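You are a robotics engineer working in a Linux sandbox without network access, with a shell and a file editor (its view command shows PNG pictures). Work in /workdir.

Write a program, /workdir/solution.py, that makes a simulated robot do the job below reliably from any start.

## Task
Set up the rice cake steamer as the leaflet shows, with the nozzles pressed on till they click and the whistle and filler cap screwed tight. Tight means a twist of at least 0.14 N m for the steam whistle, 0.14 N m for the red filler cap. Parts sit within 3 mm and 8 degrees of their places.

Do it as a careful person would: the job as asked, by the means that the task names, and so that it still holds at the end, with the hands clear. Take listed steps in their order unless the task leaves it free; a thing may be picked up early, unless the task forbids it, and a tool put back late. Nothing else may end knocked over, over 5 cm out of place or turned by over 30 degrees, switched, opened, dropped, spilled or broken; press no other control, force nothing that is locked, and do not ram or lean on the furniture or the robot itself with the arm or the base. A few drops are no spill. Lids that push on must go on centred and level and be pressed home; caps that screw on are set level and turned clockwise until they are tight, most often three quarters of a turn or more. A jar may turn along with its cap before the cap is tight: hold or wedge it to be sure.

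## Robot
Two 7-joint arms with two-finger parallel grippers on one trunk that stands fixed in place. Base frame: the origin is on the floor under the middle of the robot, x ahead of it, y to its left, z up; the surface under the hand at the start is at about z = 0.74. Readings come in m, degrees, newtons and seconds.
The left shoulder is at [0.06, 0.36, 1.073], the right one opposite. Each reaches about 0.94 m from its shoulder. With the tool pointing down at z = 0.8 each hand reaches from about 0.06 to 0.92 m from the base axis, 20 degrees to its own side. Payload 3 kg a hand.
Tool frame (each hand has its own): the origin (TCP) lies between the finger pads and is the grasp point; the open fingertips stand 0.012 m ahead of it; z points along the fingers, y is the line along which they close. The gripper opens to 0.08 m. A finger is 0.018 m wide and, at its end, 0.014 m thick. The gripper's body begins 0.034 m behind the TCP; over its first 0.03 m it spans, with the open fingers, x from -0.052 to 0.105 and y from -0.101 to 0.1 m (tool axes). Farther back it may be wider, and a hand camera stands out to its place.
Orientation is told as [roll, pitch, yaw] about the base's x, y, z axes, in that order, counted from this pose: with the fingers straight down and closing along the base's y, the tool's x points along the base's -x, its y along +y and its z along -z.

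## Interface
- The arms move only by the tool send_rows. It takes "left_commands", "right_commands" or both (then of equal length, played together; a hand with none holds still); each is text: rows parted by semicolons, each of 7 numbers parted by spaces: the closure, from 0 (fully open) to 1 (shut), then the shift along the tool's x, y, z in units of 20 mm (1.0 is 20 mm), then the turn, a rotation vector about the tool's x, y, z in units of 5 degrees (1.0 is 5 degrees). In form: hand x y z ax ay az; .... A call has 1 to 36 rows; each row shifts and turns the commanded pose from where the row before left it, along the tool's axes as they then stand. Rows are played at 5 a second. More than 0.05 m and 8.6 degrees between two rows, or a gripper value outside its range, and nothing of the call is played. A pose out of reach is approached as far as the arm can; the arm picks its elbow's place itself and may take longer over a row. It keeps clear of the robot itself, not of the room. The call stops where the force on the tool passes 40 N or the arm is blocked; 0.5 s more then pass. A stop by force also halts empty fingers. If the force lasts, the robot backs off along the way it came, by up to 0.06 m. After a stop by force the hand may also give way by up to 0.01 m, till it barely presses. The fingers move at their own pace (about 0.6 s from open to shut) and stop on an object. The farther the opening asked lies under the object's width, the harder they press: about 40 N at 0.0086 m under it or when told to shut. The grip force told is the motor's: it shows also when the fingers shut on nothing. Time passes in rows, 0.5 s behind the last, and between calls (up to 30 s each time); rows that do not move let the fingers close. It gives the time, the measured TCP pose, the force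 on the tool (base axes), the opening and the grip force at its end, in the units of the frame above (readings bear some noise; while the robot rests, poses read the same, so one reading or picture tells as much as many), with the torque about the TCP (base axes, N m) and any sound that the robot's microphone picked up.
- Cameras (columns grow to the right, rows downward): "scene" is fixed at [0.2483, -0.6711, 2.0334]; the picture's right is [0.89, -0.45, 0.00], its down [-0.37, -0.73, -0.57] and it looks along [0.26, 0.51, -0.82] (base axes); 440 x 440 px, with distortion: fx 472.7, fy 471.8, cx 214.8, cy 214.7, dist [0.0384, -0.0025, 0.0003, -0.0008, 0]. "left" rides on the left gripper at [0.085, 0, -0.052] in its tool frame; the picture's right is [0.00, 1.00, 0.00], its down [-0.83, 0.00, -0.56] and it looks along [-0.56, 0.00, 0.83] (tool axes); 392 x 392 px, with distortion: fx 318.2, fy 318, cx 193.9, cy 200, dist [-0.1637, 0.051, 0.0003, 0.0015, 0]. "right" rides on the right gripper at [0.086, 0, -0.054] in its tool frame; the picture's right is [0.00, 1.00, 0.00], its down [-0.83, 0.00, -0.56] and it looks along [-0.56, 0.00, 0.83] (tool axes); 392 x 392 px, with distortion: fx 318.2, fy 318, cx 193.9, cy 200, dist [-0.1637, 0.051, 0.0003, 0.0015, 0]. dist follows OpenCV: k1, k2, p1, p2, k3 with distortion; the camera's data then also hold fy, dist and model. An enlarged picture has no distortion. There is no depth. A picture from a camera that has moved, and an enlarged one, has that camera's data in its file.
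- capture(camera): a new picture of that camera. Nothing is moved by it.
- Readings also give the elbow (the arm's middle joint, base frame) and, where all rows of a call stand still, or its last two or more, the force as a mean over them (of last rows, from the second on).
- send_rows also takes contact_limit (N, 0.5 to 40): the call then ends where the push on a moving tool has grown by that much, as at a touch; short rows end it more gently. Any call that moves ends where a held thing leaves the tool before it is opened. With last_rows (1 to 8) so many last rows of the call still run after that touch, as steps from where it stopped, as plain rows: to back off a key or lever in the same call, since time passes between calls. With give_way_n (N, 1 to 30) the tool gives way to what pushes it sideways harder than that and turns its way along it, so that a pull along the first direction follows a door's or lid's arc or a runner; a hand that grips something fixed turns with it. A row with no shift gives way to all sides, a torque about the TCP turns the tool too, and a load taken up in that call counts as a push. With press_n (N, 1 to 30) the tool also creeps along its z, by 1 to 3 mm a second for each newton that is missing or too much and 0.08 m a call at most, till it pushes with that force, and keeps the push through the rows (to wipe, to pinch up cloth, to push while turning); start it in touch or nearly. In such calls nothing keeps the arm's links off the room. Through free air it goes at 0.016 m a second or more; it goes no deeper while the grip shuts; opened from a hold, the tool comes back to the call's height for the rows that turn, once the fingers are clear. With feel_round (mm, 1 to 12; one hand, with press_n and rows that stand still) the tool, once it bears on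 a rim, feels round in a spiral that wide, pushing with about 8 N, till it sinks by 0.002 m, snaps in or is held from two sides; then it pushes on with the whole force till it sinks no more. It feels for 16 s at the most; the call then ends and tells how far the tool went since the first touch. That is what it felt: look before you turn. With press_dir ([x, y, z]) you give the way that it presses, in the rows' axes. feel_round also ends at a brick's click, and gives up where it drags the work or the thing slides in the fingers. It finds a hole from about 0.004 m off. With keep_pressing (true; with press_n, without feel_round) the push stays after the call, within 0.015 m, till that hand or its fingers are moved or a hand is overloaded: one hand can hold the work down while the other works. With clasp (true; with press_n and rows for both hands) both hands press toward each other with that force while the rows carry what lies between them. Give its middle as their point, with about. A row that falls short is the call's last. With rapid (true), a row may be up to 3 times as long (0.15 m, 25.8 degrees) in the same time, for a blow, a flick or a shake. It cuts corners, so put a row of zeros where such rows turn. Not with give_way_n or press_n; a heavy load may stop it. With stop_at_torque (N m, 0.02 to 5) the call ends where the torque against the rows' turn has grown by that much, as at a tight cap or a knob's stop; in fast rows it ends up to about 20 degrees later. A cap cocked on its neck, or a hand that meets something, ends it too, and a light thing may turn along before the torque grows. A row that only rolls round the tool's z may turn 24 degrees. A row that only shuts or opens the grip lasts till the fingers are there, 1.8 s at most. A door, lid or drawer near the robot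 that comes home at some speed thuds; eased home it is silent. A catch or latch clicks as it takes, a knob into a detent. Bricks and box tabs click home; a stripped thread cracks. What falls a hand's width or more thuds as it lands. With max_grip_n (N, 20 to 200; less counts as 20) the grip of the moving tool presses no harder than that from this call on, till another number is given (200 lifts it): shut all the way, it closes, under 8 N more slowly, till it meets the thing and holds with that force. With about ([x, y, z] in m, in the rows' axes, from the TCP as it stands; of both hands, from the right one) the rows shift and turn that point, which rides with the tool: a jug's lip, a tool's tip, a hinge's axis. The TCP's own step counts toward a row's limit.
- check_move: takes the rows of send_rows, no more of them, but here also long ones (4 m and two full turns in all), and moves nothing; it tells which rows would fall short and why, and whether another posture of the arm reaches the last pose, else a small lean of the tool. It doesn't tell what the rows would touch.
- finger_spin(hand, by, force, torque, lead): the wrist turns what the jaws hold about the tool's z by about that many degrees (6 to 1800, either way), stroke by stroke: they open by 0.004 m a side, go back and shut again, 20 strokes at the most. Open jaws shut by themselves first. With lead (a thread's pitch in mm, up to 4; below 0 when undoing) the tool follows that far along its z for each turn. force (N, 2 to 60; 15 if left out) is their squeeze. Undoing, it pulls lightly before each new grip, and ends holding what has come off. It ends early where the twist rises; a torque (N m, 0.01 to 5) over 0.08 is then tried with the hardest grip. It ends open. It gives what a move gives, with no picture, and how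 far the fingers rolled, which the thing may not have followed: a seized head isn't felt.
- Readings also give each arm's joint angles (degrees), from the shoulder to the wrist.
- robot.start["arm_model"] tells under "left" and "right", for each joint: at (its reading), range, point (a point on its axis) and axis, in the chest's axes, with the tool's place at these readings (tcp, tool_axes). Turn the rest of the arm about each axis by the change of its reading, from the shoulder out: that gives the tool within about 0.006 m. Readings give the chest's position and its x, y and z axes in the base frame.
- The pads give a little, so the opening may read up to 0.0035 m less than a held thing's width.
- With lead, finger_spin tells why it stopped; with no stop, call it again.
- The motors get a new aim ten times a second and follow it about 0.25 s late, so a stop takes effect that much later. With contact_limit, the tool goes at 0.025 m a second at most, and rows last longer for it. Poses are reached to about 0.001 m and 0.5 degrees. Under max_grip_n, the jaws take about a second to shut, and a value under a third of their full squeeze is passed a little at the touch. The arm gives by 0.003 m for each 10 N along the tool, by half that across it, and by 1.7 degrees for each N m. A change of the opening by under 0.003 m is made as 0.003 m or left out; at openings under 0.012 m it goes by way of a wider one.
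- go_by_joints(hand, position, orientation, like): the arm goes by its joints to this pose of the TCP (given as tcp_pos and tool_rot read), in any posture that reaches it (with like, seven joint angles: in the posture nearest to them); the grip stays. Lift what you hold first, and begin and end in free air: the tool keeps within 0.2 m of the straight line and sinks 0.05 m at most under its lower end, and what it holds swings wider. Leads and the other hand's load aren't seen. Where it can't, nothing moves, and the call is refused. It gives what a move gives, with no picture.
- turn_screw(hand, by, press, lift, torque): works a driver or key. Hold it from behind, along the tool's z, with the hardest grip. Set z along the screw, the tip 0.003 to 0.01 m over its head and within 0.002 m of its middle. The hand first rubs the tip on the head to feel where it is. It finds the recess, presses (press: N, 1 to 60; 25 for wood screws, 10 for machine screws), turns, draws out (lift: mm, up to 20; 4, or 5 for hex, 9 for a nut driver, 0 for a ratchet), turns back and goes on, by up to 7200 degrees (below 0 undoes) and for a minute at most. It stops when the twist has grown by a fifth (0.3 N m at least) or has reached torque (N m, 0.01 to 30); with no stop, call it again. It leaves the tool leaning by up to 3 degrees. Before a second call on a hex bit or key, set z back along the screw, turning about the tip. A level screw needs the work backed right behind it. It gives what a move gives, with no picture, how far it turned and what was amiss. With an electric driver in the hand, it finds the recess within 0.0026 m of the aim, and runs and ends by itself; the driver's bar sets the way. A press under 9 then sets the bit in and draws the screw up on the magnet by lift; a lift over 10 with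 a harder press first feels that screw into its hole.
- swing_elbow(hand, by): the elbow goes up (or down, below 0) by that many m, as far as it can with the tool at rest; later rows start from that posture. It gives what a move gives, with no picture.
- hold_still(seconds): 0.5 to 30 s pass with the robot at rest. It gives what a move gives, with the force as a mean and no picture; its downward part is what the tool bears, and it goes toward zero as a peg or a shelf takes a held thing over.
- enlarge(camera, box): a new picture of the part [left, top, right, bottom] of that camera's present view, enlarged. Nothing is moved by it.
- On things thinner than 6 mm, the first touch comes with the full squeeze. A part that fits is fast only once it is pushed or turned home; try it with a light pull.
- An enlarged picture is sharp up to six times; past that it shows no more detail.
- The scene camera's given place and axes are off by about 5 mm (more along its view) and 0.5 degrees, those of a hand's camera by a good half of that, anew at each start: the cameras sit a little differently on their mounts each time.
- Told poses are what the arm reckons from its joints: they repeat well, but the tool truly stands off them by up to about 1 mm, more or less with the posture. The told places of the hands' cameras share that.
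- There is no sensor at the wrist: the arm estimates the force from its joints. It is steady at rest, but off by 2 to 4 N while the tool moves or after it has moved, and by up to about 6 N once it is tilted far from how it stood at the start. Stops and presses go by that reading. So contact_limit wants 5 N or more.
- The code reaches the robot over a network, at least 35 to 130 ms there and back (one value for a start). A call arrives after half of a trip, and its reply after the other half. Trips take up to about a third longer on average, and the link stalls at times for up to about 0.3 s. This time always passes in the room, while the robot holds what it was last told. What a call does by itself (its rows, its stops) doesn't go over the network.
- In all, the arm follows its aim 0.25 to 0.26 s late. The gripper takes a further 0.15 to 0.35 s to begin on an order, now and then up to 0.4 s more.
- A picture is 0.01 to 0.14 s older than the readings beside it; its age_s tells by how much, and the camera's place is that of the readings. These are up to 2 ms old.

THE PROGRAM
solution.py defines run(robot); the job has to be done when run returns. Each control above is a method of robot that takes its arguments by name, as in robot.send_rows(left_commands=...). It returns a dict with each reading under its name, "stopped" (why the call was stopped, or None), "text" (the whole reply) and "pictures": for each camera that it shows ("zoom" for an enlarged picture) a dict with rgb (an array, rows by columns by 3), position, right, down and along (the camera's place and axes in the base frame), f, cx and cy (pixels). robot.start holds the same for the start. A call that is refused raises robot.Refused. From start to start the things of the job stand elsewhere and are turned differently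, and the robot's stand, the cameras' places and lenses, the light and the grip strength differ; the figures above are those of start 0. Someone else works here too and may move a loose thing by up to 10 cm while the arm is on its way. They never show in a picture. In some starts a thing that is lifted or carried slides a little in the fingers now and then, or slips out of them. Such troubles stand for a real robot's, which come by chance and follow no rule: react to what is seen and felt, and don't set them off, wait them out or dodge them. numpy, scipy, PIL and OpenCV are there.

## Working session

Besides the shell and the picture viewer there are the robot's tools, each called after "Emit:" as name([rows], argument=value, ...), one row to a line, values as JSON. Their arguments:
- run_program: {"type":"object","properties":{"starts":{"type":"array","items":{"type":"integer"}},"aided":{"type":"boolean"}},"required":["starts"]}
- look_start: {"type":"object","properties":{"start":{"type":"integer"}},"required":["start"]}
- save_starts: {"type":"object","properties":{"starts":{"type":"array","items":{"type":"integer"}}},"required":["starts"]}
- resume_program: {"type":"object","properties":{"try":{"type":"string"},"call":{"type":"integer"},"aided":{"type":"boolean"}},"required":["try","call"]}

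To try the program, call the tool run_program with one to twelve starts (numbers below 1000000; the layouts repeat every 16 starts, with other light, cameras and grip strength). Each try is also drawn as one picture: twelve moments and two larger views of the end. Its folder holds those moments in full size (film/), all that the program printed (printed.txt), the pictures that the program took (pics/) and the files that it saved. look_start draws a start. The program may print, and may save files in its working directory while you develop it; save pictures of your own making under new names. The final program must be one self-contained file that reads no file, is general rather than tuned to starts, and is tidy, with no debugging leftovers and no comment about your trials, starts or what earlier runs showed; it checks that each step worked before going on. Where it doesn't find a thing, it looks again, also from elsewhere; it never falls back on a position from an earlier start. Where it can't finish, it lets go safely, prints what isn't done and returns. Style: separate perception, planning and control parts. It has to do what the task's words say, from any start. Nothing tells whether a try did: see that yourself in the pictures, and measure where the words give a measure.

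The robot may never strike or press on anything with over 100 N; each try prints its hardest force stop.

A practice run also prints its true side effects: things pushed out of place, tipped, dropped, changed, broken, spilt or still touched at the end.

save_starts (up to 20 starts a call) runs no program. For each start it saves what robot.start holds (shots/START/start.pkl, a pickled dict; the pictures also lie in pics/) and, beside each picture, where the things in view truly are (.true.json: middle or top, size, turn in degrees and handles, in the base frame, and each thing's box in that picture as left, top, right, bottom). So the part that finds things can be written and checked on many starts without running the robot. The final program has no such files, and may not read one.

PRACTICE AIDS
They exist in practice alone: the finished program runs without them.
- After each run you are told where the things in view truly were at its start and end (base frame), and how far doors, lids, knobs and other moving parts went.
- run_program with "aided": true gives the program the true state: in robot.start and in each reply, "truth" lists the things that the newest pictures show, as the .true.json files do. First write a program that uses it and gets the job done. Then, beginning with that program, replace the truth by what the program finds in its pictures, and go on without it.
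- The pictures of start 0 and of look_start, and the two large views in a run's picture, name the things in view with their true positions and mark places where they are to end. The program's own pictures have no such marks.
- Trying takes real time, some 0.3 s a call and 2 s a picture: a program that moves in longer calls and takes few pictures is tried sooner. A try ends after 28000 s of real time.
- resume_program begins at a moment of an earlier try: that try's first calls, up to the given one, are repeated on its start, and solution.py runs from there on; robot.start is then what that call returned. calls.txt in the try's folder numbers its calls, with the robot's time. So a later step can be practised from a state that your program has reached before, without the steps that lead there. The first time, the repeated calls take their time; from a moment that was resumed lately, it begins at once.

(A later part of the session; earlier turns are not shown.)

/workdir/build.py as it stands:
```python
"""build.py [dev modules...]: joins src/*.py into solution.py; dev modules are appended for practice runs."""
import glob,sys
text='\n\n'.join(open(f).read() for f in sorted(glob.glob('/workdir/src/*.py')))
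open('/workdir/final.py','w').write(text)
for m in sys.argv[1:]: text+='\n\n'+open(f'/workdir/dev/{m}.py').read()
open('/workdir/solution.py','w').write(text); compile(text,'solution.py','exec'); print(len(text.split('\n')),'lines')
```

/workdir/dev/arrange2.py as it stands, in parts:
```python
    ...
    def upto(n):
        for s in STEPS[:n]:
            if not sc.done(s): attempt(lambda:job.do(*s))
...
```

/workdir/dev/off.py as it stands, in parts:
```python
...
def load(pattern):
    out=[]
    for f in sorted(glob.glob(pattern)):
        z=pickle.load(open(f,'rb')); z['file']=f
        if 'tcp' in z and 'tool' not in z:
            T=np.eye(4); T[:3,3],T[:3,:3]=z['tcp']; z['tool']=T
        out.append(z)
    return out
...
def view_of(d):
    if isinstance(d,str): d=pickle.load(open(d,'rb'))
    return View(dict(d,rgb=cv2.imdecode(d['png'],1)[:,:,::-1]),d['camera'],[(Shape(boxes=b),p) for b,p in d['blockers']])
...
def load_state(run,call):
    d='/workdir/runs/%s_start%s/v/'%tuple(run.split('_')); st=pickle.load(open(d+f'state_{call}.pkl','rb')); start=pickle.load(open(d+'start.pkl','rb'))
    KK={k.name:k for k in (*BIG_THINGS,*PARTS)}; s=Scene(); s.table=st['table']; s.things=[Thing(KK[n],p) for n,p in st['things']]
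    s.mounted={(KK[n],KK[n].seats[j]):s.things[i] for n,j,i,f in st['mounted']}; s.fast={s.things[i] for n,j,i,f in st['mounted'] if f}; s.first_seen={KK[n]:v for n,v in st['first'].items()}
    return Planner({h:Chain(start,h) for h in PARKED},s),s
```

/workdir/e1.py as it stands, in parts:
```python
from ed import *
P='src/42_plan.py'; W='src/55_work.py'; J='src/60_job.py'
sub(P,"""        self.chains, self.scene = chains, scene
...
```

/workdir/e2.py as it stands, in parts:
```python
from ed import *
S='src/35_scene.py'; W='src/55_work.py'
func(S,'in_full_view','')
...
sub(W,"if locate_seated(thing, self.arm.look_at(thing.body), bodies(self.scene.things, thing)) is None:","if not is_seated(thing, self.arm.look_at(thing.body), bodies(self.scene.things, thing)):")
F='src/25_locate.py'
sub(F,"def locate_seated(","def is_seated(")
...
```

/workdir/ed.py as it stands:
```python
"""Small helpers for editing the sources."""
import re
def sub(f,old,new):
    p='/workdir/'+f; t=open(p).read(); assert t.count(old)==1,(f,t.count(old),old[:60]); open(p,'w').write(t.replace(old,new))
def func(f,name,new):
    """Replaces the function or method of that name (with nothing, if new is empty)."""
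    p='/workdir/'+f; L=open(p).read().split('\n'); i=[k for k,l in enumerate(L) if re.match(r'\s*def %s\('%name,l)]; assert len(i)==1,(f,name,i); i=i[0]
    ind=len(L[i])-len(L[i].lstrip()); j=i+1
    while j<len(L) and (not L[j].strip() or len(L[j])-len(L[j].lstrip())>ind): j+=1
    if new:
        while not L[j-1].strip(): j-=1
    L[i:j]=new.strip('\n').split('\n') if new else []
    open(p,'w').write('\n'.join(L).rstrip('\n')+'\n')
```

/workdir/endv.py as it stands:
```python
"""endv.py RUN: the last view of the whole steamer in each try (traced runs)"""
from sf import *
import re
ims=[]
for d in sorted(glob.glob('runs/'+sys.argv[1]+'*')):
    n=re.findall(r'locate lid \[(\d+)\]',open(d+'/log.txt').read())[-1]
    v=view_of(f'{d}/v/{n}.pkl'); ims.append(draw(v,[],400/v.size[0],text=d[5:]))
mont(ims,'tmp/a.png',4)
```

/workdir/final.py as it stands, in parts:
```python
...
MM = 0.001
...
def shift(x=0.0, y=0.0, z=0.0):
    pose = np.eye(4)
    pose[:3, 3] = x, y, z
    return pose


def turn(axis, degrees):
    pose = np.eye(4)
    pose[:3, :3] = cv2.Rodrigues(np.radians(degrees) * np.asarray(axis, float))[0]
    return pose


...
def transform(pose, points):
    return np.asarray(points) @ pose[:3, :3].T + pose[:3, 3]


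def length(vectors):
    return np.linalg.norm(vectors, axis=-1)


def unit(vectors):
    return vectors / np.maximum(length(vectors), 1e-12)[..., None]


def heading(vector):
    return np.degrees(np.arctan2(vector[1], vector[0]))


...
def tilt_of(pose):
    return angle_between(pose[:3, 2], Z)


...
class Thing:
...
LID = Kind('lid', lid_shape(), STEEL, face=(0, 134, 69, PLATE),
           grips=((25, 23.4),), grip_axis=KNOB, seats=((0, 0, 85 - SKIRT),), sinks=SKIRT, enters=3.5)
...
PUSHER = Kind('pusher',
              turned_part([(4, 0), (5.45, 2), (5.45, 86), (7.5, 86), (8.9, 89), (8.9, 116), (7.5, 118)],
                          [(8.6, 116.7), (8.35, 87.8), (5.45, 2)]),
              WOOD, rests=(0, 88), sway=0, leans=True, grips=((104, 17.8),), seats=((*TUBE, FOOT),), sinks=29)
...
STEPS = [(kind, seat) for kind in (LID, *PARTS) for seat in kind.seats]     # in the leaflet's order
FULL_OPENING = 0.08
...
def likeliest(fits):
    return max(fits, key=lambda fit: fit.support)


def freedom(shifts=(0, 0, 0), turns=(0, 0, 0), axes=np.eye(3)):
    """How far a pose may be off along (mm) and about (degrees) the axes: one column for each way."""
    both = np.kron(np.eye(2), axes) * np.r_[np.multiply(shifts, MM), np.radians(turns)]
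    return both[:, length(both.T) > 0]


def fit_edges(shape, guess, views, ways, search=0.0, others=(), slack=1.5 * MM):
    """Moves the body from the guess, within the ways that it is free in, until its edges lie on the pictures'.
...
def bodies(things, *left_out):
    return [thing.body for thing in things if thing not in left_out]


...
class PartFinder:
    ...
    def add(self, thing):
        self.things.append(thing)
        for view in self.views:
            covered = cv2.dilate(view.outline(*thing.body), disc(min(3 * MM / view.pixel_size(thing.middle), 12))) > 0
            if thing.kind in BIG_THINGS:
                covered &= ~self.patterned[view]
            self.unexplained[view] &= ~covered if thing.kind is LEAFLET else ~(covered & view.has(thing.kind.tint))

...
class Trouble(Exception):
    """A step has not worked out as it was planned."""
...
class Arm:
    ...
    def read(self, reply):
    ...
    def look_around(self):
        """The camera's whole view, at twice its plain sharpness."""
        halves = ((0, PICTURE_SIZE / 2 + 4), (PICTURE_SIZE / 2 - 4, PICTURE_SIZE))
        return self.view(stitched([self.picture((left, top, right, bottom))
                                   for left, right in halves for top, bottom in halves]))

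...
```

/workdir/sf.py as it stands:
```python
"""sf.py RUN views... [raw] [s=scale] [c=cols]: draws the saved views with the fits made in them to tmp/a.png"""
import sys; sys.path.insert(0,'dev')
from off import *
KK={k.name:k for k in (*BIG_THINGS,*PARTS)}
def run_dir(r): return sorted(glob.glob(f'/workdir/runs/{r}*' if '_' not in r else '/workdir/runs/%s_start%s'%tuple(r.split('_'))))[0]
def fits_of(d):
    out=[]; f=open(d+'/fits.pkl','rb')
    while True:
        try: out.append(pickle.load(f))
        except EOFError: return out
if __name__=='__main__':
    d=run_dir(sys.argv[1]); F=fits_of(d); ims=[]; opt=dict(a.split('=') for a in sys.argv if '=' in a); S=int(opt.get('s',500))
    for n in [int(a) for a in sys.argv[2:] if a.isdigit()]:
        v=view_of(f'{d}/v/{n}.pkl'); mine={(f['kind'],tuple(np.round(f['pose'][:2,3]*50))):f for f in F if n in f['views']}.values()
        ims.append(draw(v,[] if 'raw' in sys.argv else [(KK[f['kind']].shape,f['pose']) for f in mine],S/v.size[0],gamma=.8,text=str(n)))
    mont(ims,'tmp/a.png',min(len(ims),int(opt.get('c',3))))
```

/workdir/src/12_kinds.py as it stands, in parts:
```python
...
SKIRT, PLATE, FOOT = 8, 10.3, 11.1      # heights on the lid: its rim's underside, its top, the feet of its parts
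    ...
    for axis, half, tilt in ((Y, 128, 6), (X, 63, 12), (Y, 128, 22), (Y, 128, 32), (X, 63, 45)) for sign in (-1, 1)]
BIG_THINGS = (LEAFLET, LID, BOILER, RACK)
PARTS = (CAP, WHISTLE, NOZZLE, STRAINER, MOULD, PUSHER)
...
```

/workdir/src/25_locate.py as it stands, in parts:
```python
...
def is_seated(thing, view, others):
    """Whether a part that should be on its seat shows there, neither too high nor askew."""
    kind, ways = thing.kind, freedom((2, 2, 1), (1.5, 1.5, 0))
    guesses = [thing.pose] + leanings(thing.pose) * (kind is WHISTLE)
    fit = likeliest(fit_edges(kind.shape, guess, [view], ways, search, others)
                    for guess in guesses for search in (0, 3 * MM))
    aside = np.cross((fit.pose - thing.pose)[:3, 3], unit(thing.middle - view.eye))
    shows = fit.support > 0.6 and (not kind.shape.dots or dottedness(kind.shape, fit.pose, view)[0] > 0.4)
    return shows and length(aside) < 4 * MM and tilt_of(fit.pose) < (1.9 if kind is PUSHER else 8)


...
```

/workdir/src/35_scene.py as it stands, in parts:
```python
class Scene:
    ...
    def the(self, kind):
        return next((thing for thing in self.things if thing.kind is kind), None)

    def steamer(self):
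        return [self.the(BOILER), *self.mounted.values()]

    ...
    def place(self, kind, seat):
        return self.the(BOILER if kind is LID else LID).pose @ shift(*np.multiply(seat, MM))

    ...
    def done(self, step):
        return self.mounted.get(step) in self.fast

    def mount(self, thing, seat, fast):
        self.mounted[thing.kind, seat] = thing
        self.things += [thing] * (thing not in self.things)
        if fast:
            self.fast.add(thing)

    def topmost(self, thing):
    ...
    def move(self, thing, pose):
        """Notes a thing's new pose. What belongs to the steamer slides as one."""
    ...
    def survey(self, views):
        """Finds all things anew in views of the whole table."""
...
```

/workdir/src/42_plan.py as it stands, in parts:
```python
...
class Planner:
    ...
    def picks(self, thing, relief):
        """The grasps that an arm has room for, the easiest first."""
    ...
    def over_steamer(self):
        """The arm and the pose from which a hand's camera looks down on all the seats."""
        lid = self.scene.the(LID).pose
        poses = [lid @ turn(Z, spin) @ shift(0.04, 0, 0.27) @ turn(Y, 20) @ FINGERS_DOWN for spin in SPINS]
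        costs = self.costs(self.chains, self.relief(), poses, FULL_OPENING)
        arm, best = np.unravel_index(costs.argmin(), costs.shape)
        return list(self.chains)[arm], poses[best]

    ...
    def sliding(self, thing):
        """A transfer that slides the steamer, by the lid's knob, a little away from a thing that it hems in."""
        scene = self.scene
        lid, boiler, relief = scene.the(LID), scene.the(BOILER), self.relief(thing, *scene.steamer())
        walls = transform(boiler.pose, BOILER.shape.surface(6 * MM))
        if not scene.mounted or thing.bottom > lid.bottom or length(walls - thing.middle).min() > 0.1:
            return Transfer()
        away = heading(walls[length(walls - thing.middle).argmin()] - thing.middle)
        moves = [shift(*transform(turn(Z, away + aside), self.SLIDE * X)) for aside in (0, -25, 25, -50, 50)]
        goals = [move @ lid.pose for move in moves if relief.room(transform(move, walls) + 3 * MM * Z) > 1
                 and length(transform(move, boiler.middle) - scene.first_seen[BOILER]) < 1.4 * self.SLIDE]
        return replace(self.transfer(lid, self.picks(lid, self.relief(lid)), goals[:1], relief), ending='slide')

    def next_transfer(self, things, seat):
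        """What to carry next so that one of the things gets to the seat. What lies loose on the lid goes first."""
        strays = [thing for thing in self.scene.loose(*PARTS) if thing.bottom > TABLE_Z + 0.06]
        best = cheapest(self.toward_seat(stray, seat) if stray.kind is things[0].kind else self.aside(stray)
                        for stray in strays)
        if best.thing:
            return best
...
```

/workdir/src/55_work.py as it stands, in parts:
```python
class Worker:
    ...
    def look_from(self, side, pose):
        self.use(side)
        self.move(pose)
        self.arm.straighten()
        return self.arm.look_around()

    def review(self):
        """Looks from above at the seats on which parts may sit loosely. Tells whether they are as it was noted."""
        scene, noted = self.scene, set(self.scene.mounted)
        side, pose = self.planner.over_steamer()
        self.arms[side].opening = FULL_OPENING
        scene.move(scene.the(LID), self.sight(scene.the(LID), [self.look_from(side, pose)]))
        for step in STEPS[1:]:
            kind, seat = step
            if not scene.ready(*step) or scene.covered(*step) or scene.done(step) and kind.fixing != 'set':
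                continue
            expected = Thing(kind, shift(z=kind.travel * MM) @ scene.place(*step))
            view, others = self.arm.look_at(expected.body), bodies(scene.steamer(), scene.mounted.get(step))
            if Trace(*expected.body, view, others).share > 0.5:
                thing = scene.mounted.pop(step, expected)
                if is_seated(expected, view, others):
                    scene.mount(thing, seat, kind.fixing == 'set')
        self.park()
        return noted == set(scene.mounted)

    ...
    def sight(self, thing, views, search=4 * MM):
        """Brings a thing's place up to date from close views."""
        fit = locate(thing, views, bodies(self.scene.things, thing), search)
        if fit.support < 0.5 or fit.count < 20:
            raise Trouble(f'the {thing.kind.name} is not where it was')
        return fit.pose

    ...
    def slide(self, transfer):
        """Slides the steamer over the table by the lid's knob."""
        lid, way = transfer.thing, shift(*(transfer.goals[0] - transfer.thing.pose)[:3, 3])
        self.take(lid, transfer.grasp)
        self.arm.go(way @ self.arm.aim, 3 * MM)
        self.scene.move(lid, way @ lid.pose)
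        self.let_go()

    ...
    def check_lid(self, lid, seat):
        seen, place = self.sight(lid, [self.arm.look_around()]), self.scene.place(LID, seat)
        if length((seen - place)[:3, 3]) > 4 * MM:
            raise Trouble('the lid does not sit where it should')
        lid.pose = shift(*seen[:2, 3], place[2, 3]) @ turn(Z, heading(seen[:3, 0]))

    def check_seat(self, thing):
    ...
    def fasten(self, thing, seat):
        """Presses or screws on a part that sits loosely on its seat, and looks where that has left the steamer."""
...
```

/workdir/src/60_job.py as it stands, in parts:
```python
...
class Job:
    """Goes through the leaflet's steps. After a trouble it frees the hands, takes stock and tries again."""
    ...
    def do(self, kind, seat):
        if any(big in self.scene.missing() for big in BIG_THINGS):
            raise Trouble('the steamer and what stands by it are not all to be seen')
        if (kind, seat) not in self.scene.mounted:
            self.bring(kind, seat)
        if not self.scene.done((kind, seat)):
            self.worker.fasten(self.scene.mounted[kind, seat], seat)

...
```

```bash
cd /workdir && cat > e3.py <<'EOF'
from ed import *
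sub('src/25_locate.py','''    return shows and length(aside) < 4 * MM and tilt_of(fit.pose) < (1.9 if kind is PUSHER else 8)
''','''    leans = kind is PUSHER and length(transform(fit.pose - thing.pose, 2 * kind.shape.middle)[:2]) > 4 * MM
    return shows and length(aside) < 4 * MM and tilt_of(fit.pose) < 8 and not leans


def with_tilt(thing, views, others):
    """The pose of a thing that has been located, with its height and its tilt measured as well."""
    return fit_edges(*thing.body, views, freedom((3, 3, 3), (3, 3, 1)), 0, others, 3 * MM).pose
''')
sub('src/35_scene.py','''        if fast:
            self.fast.add(thing)
''','''        self.fast = self.fast | {thing} if fast else self.fast - {thing}

    def levelled(self, pose):
        """The pose of a lid that is down in the boiler, at the place of this one."""
        return shift(*pose[:2, 3], self.place(*STEPS[0])[2, 3]) @ turn(Z, heading(pose[:3, 0]))

    def note_lid(self, pose):
        """Notes the pose of the mounted lid, and whether it is still down or rides on the boiler's rim."""
        lid, down = self.the(LID), (pose - self.levelled(pose))[2, 3] < 2.8 * MM
        self.move(lid, pose)
        lid.pose = self.levelled(pose) if down else pose
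        self.mount(lid, *LID.seats, down)
''')
sub('src/42_plan.py','''        return replace(self.transfer(lid, self.picks(lid, self.relief(lid)), goals[:1], relief), ending='slide')
''','''        return replace(self.transfer(lid, self.picks(lid, self.relief(lid)), goals[:1], relief), ending='slide')

    def settling(self):
        """A transfer that slides a lid which rides on the boiler's rim toward its low side, where it drops in."""
        lid, relief = self.scene.the(LID), self.relief(*self.scene.steamer())
        goal = shift(*self.SLIDE / 2 * unit(lid.pose[:2, 2])) @ lid.pose
        return replace(self.transfer(lid, self.picks(lid, self.relief(lid)), [goal], relief), ending='slide')
''')
sub('src/55_work.py','''    def review(self):
        """Looks from above at the seats on which parts may sit loosely. Tells whether they are as it was noted."""
        scene, noted = self.scene, set(self.scene.mounted)
        side, pose = self.planner.over_steamer()
        self.arms[side].opening = FULL_OPENING
        scene.move(scene.the(LID), self.sight(scene.the(LID), [self.look_from(side, pose)]))
''','''    def overlook_steamer(self):
        lid, (side, pose) = self.scene.the(LID), self.planner.over_steamer()
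        self.arms[side].opening = FULL_OPENING
        views = [self.look_from(side, pose)]
        self.scene.note_lid(with_tilt(Thing(LID, self.sight(lid, views)), views, bodies(self.scene.things, lid)))

    def review(self):
        """Looks from above at the seats on which parts may sit loosely. Tells whether they are as it was noted."""
        scene, noted = self.scene, set(self.scene.mounted)
        self.overlook_steamer()
''')
sub('src/55_work.py','''        seen, place = self.sight(lid, [self.arm.look_around()]), self.scene.place(LID, seat)
        if length((seen - place)[:3, 3]) > 4 * MM:
            raise Trouble('the lid does not sit where it should')
        lid.pose = shift(*seen[:2, 3], place[2, 3]) @ turn(Z, heading(seen[:3, 0]))
''','''        seen = self.sight(lid, [self.arm.look_around()])
        if length((seen - self.scene.place(LID, seat))[:3, 3]) > 4 * MM:
            raise Trouble('the lid does not sit where it should')
        lid.pose = self.scene.levelled(seen)

    def settle_lid(self):
        """Brings a lid that has come up onto the boiler's rim back down, and looks what still sits on it."""
        transfer = self.planner.settling()
        if transfer.thing:
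            self.slide(transfer)
            self.survey(thorough=False)
        if self.scene.the(LID) not in self.scene.fast:
            raise Trouble('the lid rides on the rim of the boiler')
''')
sub('src/60_job.py','''        if not self.scene.done((kind, seat)):
            self.worker.fasten(''','''        elif kind is LID:
            self.worker.settle_lid()
        if not self.scene.done((kind, seat)):
            self.worker.fasten(''')
EOF
python3 e3.py && cat > dev/upto.py <<'EOF'
_ns=Job.next_step
def _next(self):
    s=_ns(self)
    if s and s[0] is KK[open('/workdir/tmp/upto.txt').read().strip()]: raise SystemExit
    return s
Job.next_step=_next
_run=run
def run(robot):
    try: _run(robot)
    except SystemExit: pass
EOF
echo whistle > tmp/upto.txt; echo 022_start60 178 x > tmp/resume.txt; python3 build.py trace upto; grep -n 'STATE 178' runs/022_start60/log.txt
```

```text
2300 lines
123:STATE 178 stock cpu 95 real 410
```

Emit:
resume_program(try="022_start60", call=178)

```text
start 60: the program ran to its end; ended at 870 s after 495 calls; force stops 0; side effects: none; picture: runs/025_start60/film.png
truly, at the start (base frame, m): steamer boiler middle [0.606, 0.113, 0.782], turned -92.0 degrees; steamer lid middle [0.85, 0.439, 0.76], turned 170.0 degrees; cake strainer middle [0.538, -0.161, 0.748], turned -35.0 degrees; bamboo mould middle [0.483, 0.005, 0.776], turned 17.0 degrees; cake strainer middle [0.896, -0.221, 0.748], turned 136.0 degrees; bamboo mould middle [0.818, -0.34, 0.776], turned 174.0 degrees; cake strainer middle [0.726, -0.248, 0.753], turned -141.0 degrees; bamboo mould middle [0.363, -0.238, 0.776], turned 178.0 degrees; cake strainer middle [0.796, -0.257, 0.748], turned 155.0 degrees; bamboo mould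 middle [0.746, -0.365, 0.776], turned -23.0 degrees; cake pusher middle [0.667, -0.302, 0.803], turned -93.0 degrees; steam nozzle middle [0.632, 0.356, 0.749], turned 62.0 degrees; steam nozzle middle [0.448, 0.161, 0.749], turned -68.0 degrees; steam nozzle middle [0.485, 0.533, 0.749], turned 162.0 degrees; steam nozzle middle [0.44, 0.239, 0.749], turned 51.0 degrees; steam whistle middle [0.743, -0.041, 0.75], turned 81.0 degrees
truly, at the end (base frame, m): steamer boiler middle [0.61, 0.113, 0.782], turned -89.0 degrees; steamer lid middle [0.61, 0.113, 0.837], turned 91.0 degrees; bamboo mould middle [0.483, 0.005, 0.776], turned 17.0 degrees; bamboo mould middle [0.32, 0.079, 0.776], turned 154.0 degrees; cake strainer middle [0.726, -0.248, 0.753], turned -141.0 degrees; bamboo mould middle [0.363, -0.238, 0.776], turned 178.0 degrees; cake strainer middle [0.796, -0.257, 0.748], turned 155.0 degrees; bamboo mould middle [0.746, -0.365, 0.776], turned -23.0 degrees; cake pusher middle [0.667, -0.302, 0.803], turned -93.0 degrees; steam nozzle middle [0.632, 0.356, 0.749], turned 62.0 degrees; steam nozzle middle [0.448, 0.161, 0.749], turned -68.0 degrees; steam nozzle middle [0.485, 0.533, 0.749], turned 162.0 degrees; steam nozzle middle [0.44, 0.239, 0.749], turned 51.0 degrees; steam whistle middle [0.743, -0.041, 0.75], turned 81.0 degrees; red filler cap middle [0.578, 0.022, 0.835], turned -121.0 degrees; strainer block middle [0.672, -0.203, 0.752], turned -93.0 degrees
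Trouble with the lid: the lid is not where it was.
Trouble with the lid: the lid is not where it was.
```

```bash
cd /workdir; grep -n -E 'locate lid|TROUBLE|STATE|seated (check|review True)|SURVEY|REVIEW' runs/025_start60/log.txt | cut -c1-150; grep -B6 TROUBLE runs/025_start60/log.txt | cut -c1-150
```

```text
1:STATE 178 stock cpu 0 real 7
18:    locate lid [1, 2, 3, 4, 5, 6, 7, 8] s0.32 n1413 [-5.3 -1.3 0.7](-0.2 0.1 0.8)
19:SURVEY 1 8 missing ['filler cap'] changed ['boiler [598.1 112.4 783.3] t0', 'lid [598.2 112.4 837.5] t0']
22:    locate lid [9] s0.73 n467 [0.2 -0.6 4.6](-0.4 2.0 -0.2)
37:    locate lid [1, 2, 3, 4, 5, 6, 7, 8, 10, 11, 12, 13, 14, 15, 16, 17] s0.68 n2061 [0.2 0.6 -1.1](0.4 -0.1 0.2)
38:SURVEY 1 17 missing ['filler cap'] changed []
41:    locate lid [18] s0.79 n468 [-0.7 0.6 -1.2](0.0 -0.0 0.5)
44:STATE 286 lid 0 cpu 49 real 179
47:    locate lid [19] s0.72 n249 [0.5 -0.9 1.3](0.2 0.2 -0.5)
50:    locate lid [20] s0.73 n105 [-0.1 0.8 0.8](-0.1 -0.7 0.2)
51:    locate lid [19, 20] s0.69 n353 [0.1 0.1 0.1](0.0 0.0 -0.0)
73:    locate lid [21, 22, 23, 24, 25, 26, 27, 28] s0.70 n1380 [-2.2 0.7 -4.2](0.4 -3.0 0.6)
74:SURVEY 21 28 missing ['filler cap'] changed []
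77:    locate lid [29] s0.42 n469 [-0.5 -0.3 -0.3](-0.7 -0.8 1.3)
78:TROUBLE review the lid is not where it was
79:TROUBLE do the lid is not where it was
81:STATE 352 stock cpu 67 real 267
98:    locate lid [30, 31, 32, 33, 34, 35, 36, 37] s0.63 n1381 [-2.3 0.7 -4.7](0.5 -2.7 0.6)
99:SURVEY 30 37 missing ['filler cap'] changed []
102:    locate lid [38] s0.43 n468 [-1.8 2.1 -1.8](0.5 -0.9 0.1)
103:TROUBLE review the lid is not where it was
121:    locate lid [39, 40, 41, 42, 43, 44, 45, 46] s0.67 n1373 [-1.5 0.9 -4.5](0.4 -2.5 0.5)
122:SURVEY 39 46 missing ['filler cap'] changed []
125:    locate lid [47] s0.42 n469 [-0.5 -0.4 -0.1](-0.8 -0.9 1.4)
126:TROUBLE review the lid is not where it was
144:    locate lid [48, 49, 50, 51, 52, 53, 54, 55] s0.70 n1378 [-2.3 1.1 -4.8](0.7 -2.9 0.6)
145:SURVEY 48 55 missing ['filler cap'] changed []
148:    locate lid [56] s0.41 n468 [-1.9 1.9 -1.4](0.4 -0.8 0.1)
149:TROUBLE review the lid is not where it was
151:STATE 517 lid 0 cpu 113 real 476
156:    locate lid [57] s0.48 n249 [-0.3 -0.6 -3.8](0.1 -0.5 0.5)
157:TROUBLE do the lid is not where it was
159:STATE 523 stock cpu 114 real 489
176:    locate lid [58, 59, 60, 61, 62, 63, 64, 65] s0.64 n1369 [-2.1 0.8 -4.5](0.6 -2.7 0.5)
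177:SURVEY 58 65 missing ['filler cap'] changed []
180:    locate lid [66] s0.50 n469 [-1.8 0.2 -4.3](0.8 -1.0 0.3)
181:    seated review True filler cap [67] s0.82 n128 [1.0 1.8 4.1](-3.2 2.8 0.0)
190:REVIEW changed [('lid', 0), ('filler cap', 0)]
191:    locate lid [58, 59, 60, 61, 62, 63, 64, 65] s0.76 n1239 [1.2 0.2 -0.4](0.3 -0.2 -0.3)
192:SURVEY 58 65 missing [] changed []
205:    locate lid [58, 59, 60, 61, 62, 63, 64, 65, 74, 75, 76, 77, 78, 79, 80, 81] s0.76 n1849 [1.2 0.2 -0.4](0.2 -0.1 -0.3)
206:SURVEY 58 81 missing [] changed []
209:    locate lid [82] s0.83 n420 [1.1 0.0 -0.2](-0.2 -0.2 -0.4)
210:    seated review True filler cap [83] s0.80 n129 [0.2 1.7 4.3](-4.4 1.1 0.0)
219:STATE 645 filler cap 0 cpu 166 real 676
246:    locate lid [92] s0.95 n270 [-1.5 -0.3 -0.4](0.1 0.3 -0.0)
247:    seated check_seat True filler cap [93] s0.99 n144 [-0.4 -0.7 -0.3](0.3 -1.6 -0.0)
  #345 t437 go_b r n1 [360.5 -399.8 1170.0] [0.0, 10.0, 0.0] F [-0.2, -0.1, -1.1] w79.7/0  from [-15 -40   6 139   2  90 -10] to [ -7 -40   0 139  -1 
    locate lid [21, 22, 23, 24, 25, 26, 27, 28] s0.70 n1380 [-2.2 0.7 -4.2](0.4 -3.0 0.6)
SURVEY 21 28 missing ['filler cap'] changed []
  #346 t459 send r n28 [588.8 114.3 1094.3] [0.2, 16.4, -179.1] F [1.0, -1.3, -0.3] w79.7/0 
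  #347 t460 go_b r n1 [588.6 114.5 1094.1] [0.1, 16.4, -179.1] F [1.0, -1.6, -0.7] w79.7/0  from [  31   22   15   88  -20   59 -126] to [  47   21   
    locate lid [29] s0.42 n469 [-0.5 -0.3 -0.3](-0.7 -0.8 1.3)
TROUBLE review the lid is not where it was
TROUBLE do the lid is not where it was
--
  #400 t495 go_b r n1 [360.5 -399.6 1169.5] [-0.1, 9.9, 0.1] F [1.8, -0.8, -1.1] w79.7/0  from [-14 -40   5 139   2  90 -10] to [ -6 -40   0 139  -1  
    locate lid [30, 31, 32, 33, 34, 35, 36, 37] s0.63 n1381 [-2.3 0.7 -4.7](0.5 -2.7 0.6)
SURVEY 30 37 missing ['filler cap'] changed []
  #401 t516 send r n28 [590.0 114.1 1094.2] [0.2, 16.4, -179.2] F [-0.5, -2.8, 0.5] w79.7/0 
  #402 t517 go_b r n1 [589.4 114.4 1094.3] [0.1, 16.4, -179.3] F [0.3, -1.5, -0.8] w79.7/0  from [  31   22   15   88  -20   59 -126] to [  46   21   
    locate lid [38] s0.43 n468 [-1.8 2.1 -1.8](0.5 -0.9 0.1)
TROUBLE review the lid is not where it was
--
  #455 t552 go_b r n1 [360.2 -399.9 1169.9] [-0.2, 10.0, 0.2] F [-0.4, -0.7, -0.8] w79.7/0  from [-14 -40   6 139   2  90 -10] to [ -6 -40   0 139  -1
    locate lid [39, 40, 41, 42, 43, 44, 45, 46] s0.67 n1373 [-1.5 0.9 -4.5](0.4 -2.5 0.5)
SURVEY 39 46 missing ['filler cap'] changed []
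  #456 t571 send r n28 [590.1 114.0 1094.3] [0.2, 16.3, -179.3] F [0.3, -1.4, -1.5] w79.7/0 
  #457 t572 go_b r n1 [589.7 113.7 1094.4] [0.1, 16.2, -179.3] F [1.3, -1.7, -0.8] w79.7/0  from [  31   22   15   88  -20   59 -126] to [  46   21   
    locate lid [47] s0.42 n469 [-0.5 -0.4 -0.1](-0.8 -0.9 1.4)
TROUBLE review the lid is not where it was
--
  #510 t607 go_b r n1 [359.5 -399.7 1170.0] [-0.1, 10.1, 0.3] F [0.1, -0.5, -1.5] w79.7/0  from [-15 -40   6 139   2  90 -11] to [ -7 -40   0 139  -1 
    locate lid [48, 49, 50, 51, 52, 53, 54, 55] s0.70 n1378 [-2.3 1.1 -4.8](0.7 -2.9 0.6)
SURVEY 48 55 missing ['filler cap'] changed []
  #511 t626 send r n28 [589.0 114.5 1095.1] [0.2, 16.2, -179.1] F [0.1, -2.5, -1.0] w79.7/0 
  #512 t628 go_b r n1 [589.1 114.0 1094.7] [0.1, 16.1, -179.1] F [0.8, -1.0, -0.6] w79.7/0  from [  31   22   15   88  -20   59 -127] to [  46   21   
    locate lid [56] s0.41 n468 [-1.9 1.9 -1.4](0.4 -0.8 0.1)
TROUBLE review the lid is not where it was
--
STATE 517 lid 0 cpu 113 real 476
  #518 t637 send r n28 [359.7 -400.1 1170.4] [0.0, 10.0, 0.0] F [1.7, -0.7, 0.0] w79.7/0 
  #519 t638 go_b r n1 [359.9 -399.9 1169.9] [0.0, 10.1, 0.1] F [0.6, 0.0, -1.1] w79.7/0  from [  9 -41 -11 138  -7  91   1] to [ -6 -40   0 139  -1  9
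  #520 t642 send l n14 [595.9 112.6 912.2] [-3.8, -0.1, -89.3] F [-2.3, 0.2, 1.8] w79.6/0 
  #521 t643 send l n2 [595.9 112.9 912.3] [-3.8, -0.1, -89.2] F [-2.3, 0.3, 1.8] w32.0/0 
    locate lid [57] s0.48 n249 [-0.3 -0.6 -3.8](0.1 -0.5 0.5)
TROUBLE do the lid is not where it was
```

```bash
cd /workdir && cat > e3.py <<'EOF'
from ed import *
func('src/25_locate.py','with_tilt','''
def locate_lid(level, view, others):
    """Where the lid is on the boiler: down in it, about as in this pose, or riding on its rim."""
    rough = likeliest(fit_edges(LID.shape, level @ ride, [view], freedom((5, 5, 1), (0.3, 0.3, 4)), search, others)
                      for ride in (np.eye(4), *LID_RIDES) for search in (0, 8 * MM))
    return fit_edges(LID.shape, rough.pose, [view], freedom((3, 3, 3), (3, 3, 1)), 0, others, 3 * MM)
''')
sub('src/12_kinds.py','''BIG_THINGS = (''','''# How a mounted lid is raised and tilted if a side or an end of it comes up onto the boiler's rim.
LID_RIDES = [shift(z=SKIRT / 2 * MM) @ turn(axis, sign * tilt) for axis, tilt in ((X, 3.6), (Y, 1.8)) for sign in (-1, 1)]
BIG_THINGS = (''')
sub('src/12_kinds.py','''LID_RIDES = [shift(z=SKIRT / 2 * MM) @ turn(axis, sign * tilt) for axis, tilt in ((X, 3.6), (Y, 1.8)) for sign in (-1, 1)]''',
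'''LID_RIDES = [shift(z=SKIRT / 2 * MM) @ turn(axis, tilt) for axis, tilt in ((X, -3.6), (X, 3.6), (Y, -1.8), (Y, 1.8))]''')
func('src/55_work.py','overlook_steamer','''
    def overlook_steamer(self):
        scene, lid = self.scene, self.scene.the(LID)
        side, pose = self.planner.over_steamer()
        self.arms[side].opening = FULL_OPENING
        fit = locate_lid(scene.levelled(lid.pose), self.look_from(side, pose), bodies(scene.things, lid))
        if fit.support < 0.5:
            raise Trouble('the lid is not where it was')
        scene.note_lid(fit.pose)
''')
func('src/55_work.py','settle_lid','''
    def settle_lid(self):
        """Brings a lid that has come up onto the boiler's rim back down, and looks what still sits on it."""
        lid, transfer = self.scene.the(LID), self.planner.settling()
        if transfer.thing:
            self.slide(transfer)
            lid.pose = self.scene.levelled(lid.pose)
            self.survey(thorough=False)
        if lid not in self.scene.fast:
            raise Trouble('the lid rides on the rim of the boiler')
''')
EOF
python3 e3.py && python3 build.py trace upto && cat > t32.py <<'EOF'
from sf import *
rows=[]; rng=np.random.default_rng(0); t0=time.process_time()
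for d in sorted(glob.glob('runs/01[789]*')+glob.glob('runs/02[0125]*')):
    z=None
    for f in fits_of(d):
        if f['fn']=='locate' and f['kind']=='lid' and len(f['views'])==1:
            v=view_of(f"{d}/v/{f['views'][0]}.pkl")
            if v.size[0]<600 or not 1.12<v.eye[2]<1.2 or length(v.eye[:2]-f['pose'][:2,3])>.06: continue
            oth=[(KK[k].shape,p) for k,p in f['others']]; z=z or f['guess'][2,3]
            level=shift(*f['guess'][:2,3]+rng.uniform(-.004,.004,2),z)@turn(Z,heading(f['guess'][:3,0])+rng.uniform(-1.5,1.5))
            g=locate_lid(level,v,oth)
            rows.append((d[5:],f['views'][0],(g.pose-level)[2,3]*1e3,tilt_of(g.pose),g.support,length((g.pose-f['pose'])[:2,3])*1e3))
print(len(rows),(time.process_time()-t0)/len(rows))
for r in rows:
    if r[2]>1.6 or r[4]<.72 or r[5]>1 or '025' in r[0]: print('%s %d z%.1f t%.1f s%.2f d%.1f'%r)
EOF
export OMP_NUM_THREADS=1 OPENBLAS_NUM_THREADS=1; python3 t32.py
```

```text
2308 lines
201 0.49984934890547267
022_start60 42 z4.8 t3.4 s0.77 d0.2
022_start60 73 z5.1 t3.3 s0.77 d0.1
022_start60 94 z4.6 t3.3 s0.82 d0.0
022_start60 109 z4.6 t3.4 s0.77 d0.1
022_start60 130 z5.2 t3.2 s0.78 d0.1
022_start60 151 z5.1 t3.3 s0.78 d0.1
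022_start60 166 z4.9 t3.3 s0.79 d0.1
025_start60 9 z5.0 t3.5 s0.78 d0.1
025_start60 18 z3.7 t3.4 s0.80 d0.1
025_start60 29 z-1.5 t0.3 s0.77 d3.0
025_start60 38 z-1.2 t0.2 s0.82 d1.5
025_start60 47 z-1.2 t0.3 s0.81 d3.1
025_start60 56 z-0.9 t0.3 s0.80 d1.6
025_start60 66 z-1.0 t0.3 s0.80 d0.9
025_start60 82 z0.2 t0.4 s0.84 d0.0
```

Emit:
resume_program(try="022_start60", call=178)

```text
start 60: the program ran to its end; ended at 689 s after 310 calls; force stops 0; side effects: none; picture: runs/026_start60/film.png
truly, at the start (base frame, m): steamer boiler middle [0.606, 0.113, 0.782], turned -92.0 degrees; steamer lid middle [0.85, 0.439, 0.76], turned 170.0 degrees; cake strainer middle [0.538, -0.161, 0.748], turned -35.0 degrees; bamboo mould middle [0.483, 0.005, 0.776], turned 17.0 degrees; cake strainer middle [0.896, -0.221, 0.748], turned 136.0 degrees; bamboo mould middle [0.818, -0.34, 0.776], turned 174.0 degrees; cake strainer middle [0.726, -0.248, 0.753], turned -141.0 degrees; bamboo mould middle [0.363, -0.238, 0.776], turned 178.0 degrees; cake strainer middle [0.796, -0.257, 0.748], turned 155.0 degrees; bamboo mould middle [0.746, -0.365, 0.776], turned -23.0 degrees; cake pusher middle [0.667, -0.302, 0.803], turned -93.0 degrees; steam nozzle middle [0.632, 0.356, 0.749], turned 62.0 degrees; steam nozzle middle [0.448, 0.161, 0.749], turned -68.0 degrees; steam nozzle middle [0.485, 0.533, 0.749], turned 162.0 degrees; steam nozzle middle [0.44, 0.239, 0.749], turned 51.0 degrees; steam whistle middle [0.743, -0.041, 0.75], turned 81.0 degrees
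truly, at the end (base frame, m): steamer boiler middle [0.616, 0.113, 0.782], turned -89.0 degrees; steamer lid middle [0.616, 0.114, 0.837], turned 90.0 degrees; cake strainer middle [0.538, -0.161, 0.748], turned -35.0 degrees; bamboo mould middle [0.483, 0.005, 0.776], turned 17.0 degrees; bamboo mould middle [0.32, 0.079, 0.776], turned 154.0 degrees; cake strainer middle [0.726, -0.248, 0.753], turned -141.0 degrees; bamboo mould middle [0.363, -0.238, 0.776], turned 178.0 degrees; cake strainer middle [0.796, -0.257, 0.748], turned 155.0 degrees; bamboo mould middle [0.746, -0.365, 0.776], turned -23.0 degrees; cake pusher middle [0.667, -0.302, 0.803], turned -93.0 degrees; steam nozzle middle [0.632, 0.356, 0.749], turned 62.0 degrees; steam nozzle middle [0.448, 0.161, 0.749], turned -68.0 degrees; steam nozzle middle [0.485, 0.533, 0.749], turned 162.0 degrees; steam nozzle middle [0.44, 0.239, 0.749], turned 51.0 degrees; steam whistle middle [0.743, -0.041, 0.75], turned 81.0 degrees; red filler cap middle [0.584, 0.024, 0.835], turned -125.0 degrees
Trouble with the filler cap: the filler cap does not sit where it should.
```

```bash
cd /workdir && grep -E 'TROUBLE|STATE|seated (check|review True)|REVIEW|TWIST' runs/026_start60/log.txt | cut -c1-130; python3 build.py trace
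```

```text
STATE 178 stock cpu 0 real 8
    seated review True filler cap [19] s0.75 n128 [1.2 -0.6 3.9](-2.1 2.6 0.0)
REVIEW changed [('lid', 0), ('filler cap', 0)]
STATE 293 filler cap 0 cpu 73 real 216
TWIST [-0.03  0.02 -0.01  0.06] mean 0.01
TWIST [0.25 0.3  0.42 0.26] mean 0.31
    seated check_seat False filler cap [29] s0.87 n141 [1.2 1.9 4.4](-0.3 -2.0 -0.0)
TROUBLE do the filler cap does not sit where it should
STATE 322 stock cpu 74 real 368
STATE 378 lid 0 cpu 87 real 438
    seated review True filler cap [50] s0.86 n129 [0.6 1.9 2.2](-4.3 1.2 -0.0)
STATE 452 filler cap 0 cpu 100 real 526
TWIST [-0.08 -0.09 -0.11  0.03] mean -0.06
TWIST [0.19 0.21 0.07 0.18 0.07 0.13 0.02 0.08 0.29 0.23 0.26 0.29] mean 0.23
    seated check_seat True filler cap [60] s0.97 n144 [-0.7 0.4 -0.3](0.5 0.2 -0.0)
2296 lines
```

```bash
cd /workdir && grep -E 'locate lid|SURVEY' runs/026_start60/log.txt | head -5 | cut -c1-170; cat > t33.py <<'EOF'
from sf import *
d='runs/026_start60'
pl,sc=load_state('026_60',178); z=sc.place(*STEPS[0])[2,3]; print(z)
T=pickle.load(open(d+'/v/survey_1.pkl','rb')); lid=[p for k,p in T if k=='lid'][0]; print(lid[:3,3],tilt_of(lid),heading(lid[:3,0]))
F=[f for f in fits_of(d) if f['kind']=='lid']
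for f in F[:3]: print(f['guess'][:3,3],heading(f['guess'][:3,0]),tilt_of(f['guess']),f['pose'][:3,3],heading(f['pose'][:3,0]))
oth=[(KK[k].shape,p) for k,p in T if k!='lid' and k!='filler cap']
for n in (9,18):
  v=view_of(f'{d}/v/{n}.pkl')
  for base in (F[1]['guess'],F[1]['pose']):
    level=sc.levelled(base)
    print(n,[round(fit_edges(LID.shape, level @ ride, [v], freedom((5, 5, 1), (0.3, 0.3, 4)), s, oth).support,2) for ride in (np.eye(4), *LID_RIDES) for s in (0, 8 * MM)])
    g=locate_lid(level,v,oth); print('  z%.1f t%.1f s%.2f'%((g.pose[2,3]-z)*1e3,tilt_of(g.pose),g.support))
EOF
python3 t33.py
```

```text
    locate lid [1, 2, 3, 4, 5, 6, 7, 8] s0.32 n1415 [-7.2 -1.6 1.3](0.0 0.0 0.7)
SURVEY 1 8 missing ['filler cap'] changed ['boiler [598.0 112.7 783.3] t0', 'lid [598.1 112.6 837.5] t0']
    locate lid [1, 2, 3, 4, 5, 6, 7, 8, 10, 11, 12, 13, 14, 15, 16, 17] s0.65 n2063 [0.2 0.2 -0.9](0.2 -0.2 0.1)
SURVEY 1 17 missing ['filler cap'] changed []
    locate lid [1, 2, 3, 4, 5, 6, 7, 8, 10, 11, 12, 13, 14, 15, 16, 17] s0.65 n1828 [2.2 0.3 2.6](-0.3 1.7 -0.2)
0.8173356535947819
[0.596 0.112 0.818] 0.0 91.14968648356027
[0.606 0.113 0.817] 87.67579254201206 0.0 [0.599 0.111 0.819] 88.41218767350306
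[0.598 0.112 0.822] 90.71720395397328 3.4781196495561666 [0.598 0.112 0.821] 90.85179269517471
[0.596 0.112 0.818] 91.14968648356027 0.0 [0.598 0.112 0.82 ] 90.9252454849056
9 [0.66, 0.67, 0.44, 0.44, 0.77, 0.77, 0.61, 0.61, 0.73, 0.73]
  z4.8 t3.5 s0.77
9 [0.66, 0.6, 0.44, 0.43, 0.78, 0.78, 0.61, 0.6, 0.74, 0.72]
  z4.8 t3.5 s0.77
18 [0.73, 0.71, 0.38, 0.35, 0.8, 0.81, 0.66, 0.66, 0.56, 0.72]
  z3.1 t3.6 s0.82
18 [0.7, 0.75, 0.37, 0.48, 0.79, 0.81, 0.56, 0.67, 0.56, 0.73]
  z3.1 t3.6 s0.82
```

```bash
cd /workdir && cat > e3.py <<'EOF'
from ed import *
sub('src/35_scene.py','''        lid, down = self.the(LID), (pose - self.levelled(pose))[2, 3] < 2.8 * MM
        self.move(lid, pose)
        lid.pose = self.levelled(pose) if down else pose
''','''        lid, level = self.the(LID), self.levelled(pose)
        down = transform(pose - level, LID.shape.corners)[:, 2].max() < 0.6 * SKIRT * MM
        self.move(lid, pose)
        lid.pose = level if down else pose
''')
EOF
python3 e3.py && python3 build.py trace; sed -i 's/(g.pose-level)\[2,3\]\*1e3/transform(g.pose-level,LID.shape.corners)[:,2].max()*1e3/; s/r\[2\]>1.6 or/r[2]>1.9 or/; s/ or .025. in r\[0\]//' t32.py; export OMP_NUM_THREADS=1 OPENBLAS_NUM_THREADS=1; python3 t32.py
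```

```text
2297 lines
201 0.4895156310547264
022_start60 42 z9.4 t3.4 s0.77 d0.2
022_start60 73 z9.6 t3.3 s0.77 d0.1
022_start60 94 z9.2 t3.3 s0.82 d0.0
022_start60 109 z9.4 t3.4 s0.77 d0.1
022_start60 130 z9.8 t3.2 s0.78 d0.1
022_start60 151 z9.9 t3.3 s0.78 d0.1
022_start60 166 z9.7 t3.3 s0.79 d0.1
025_start60 9 z9.9 t3.5 s0.78 d0.1
025_start60 18 z8.7 t3.4 s0.80 d0.1
025_start60 29 z-0.9 t0.3 s0.77 d3.0
025_start60 38 z-0.7 t0.2 s0.82 d1.5
025_start60 47 z-0.5 t0.3 s0.81 d3.1
025_start60 56 z-0.3 t0.3 s0.80 d1.6
```

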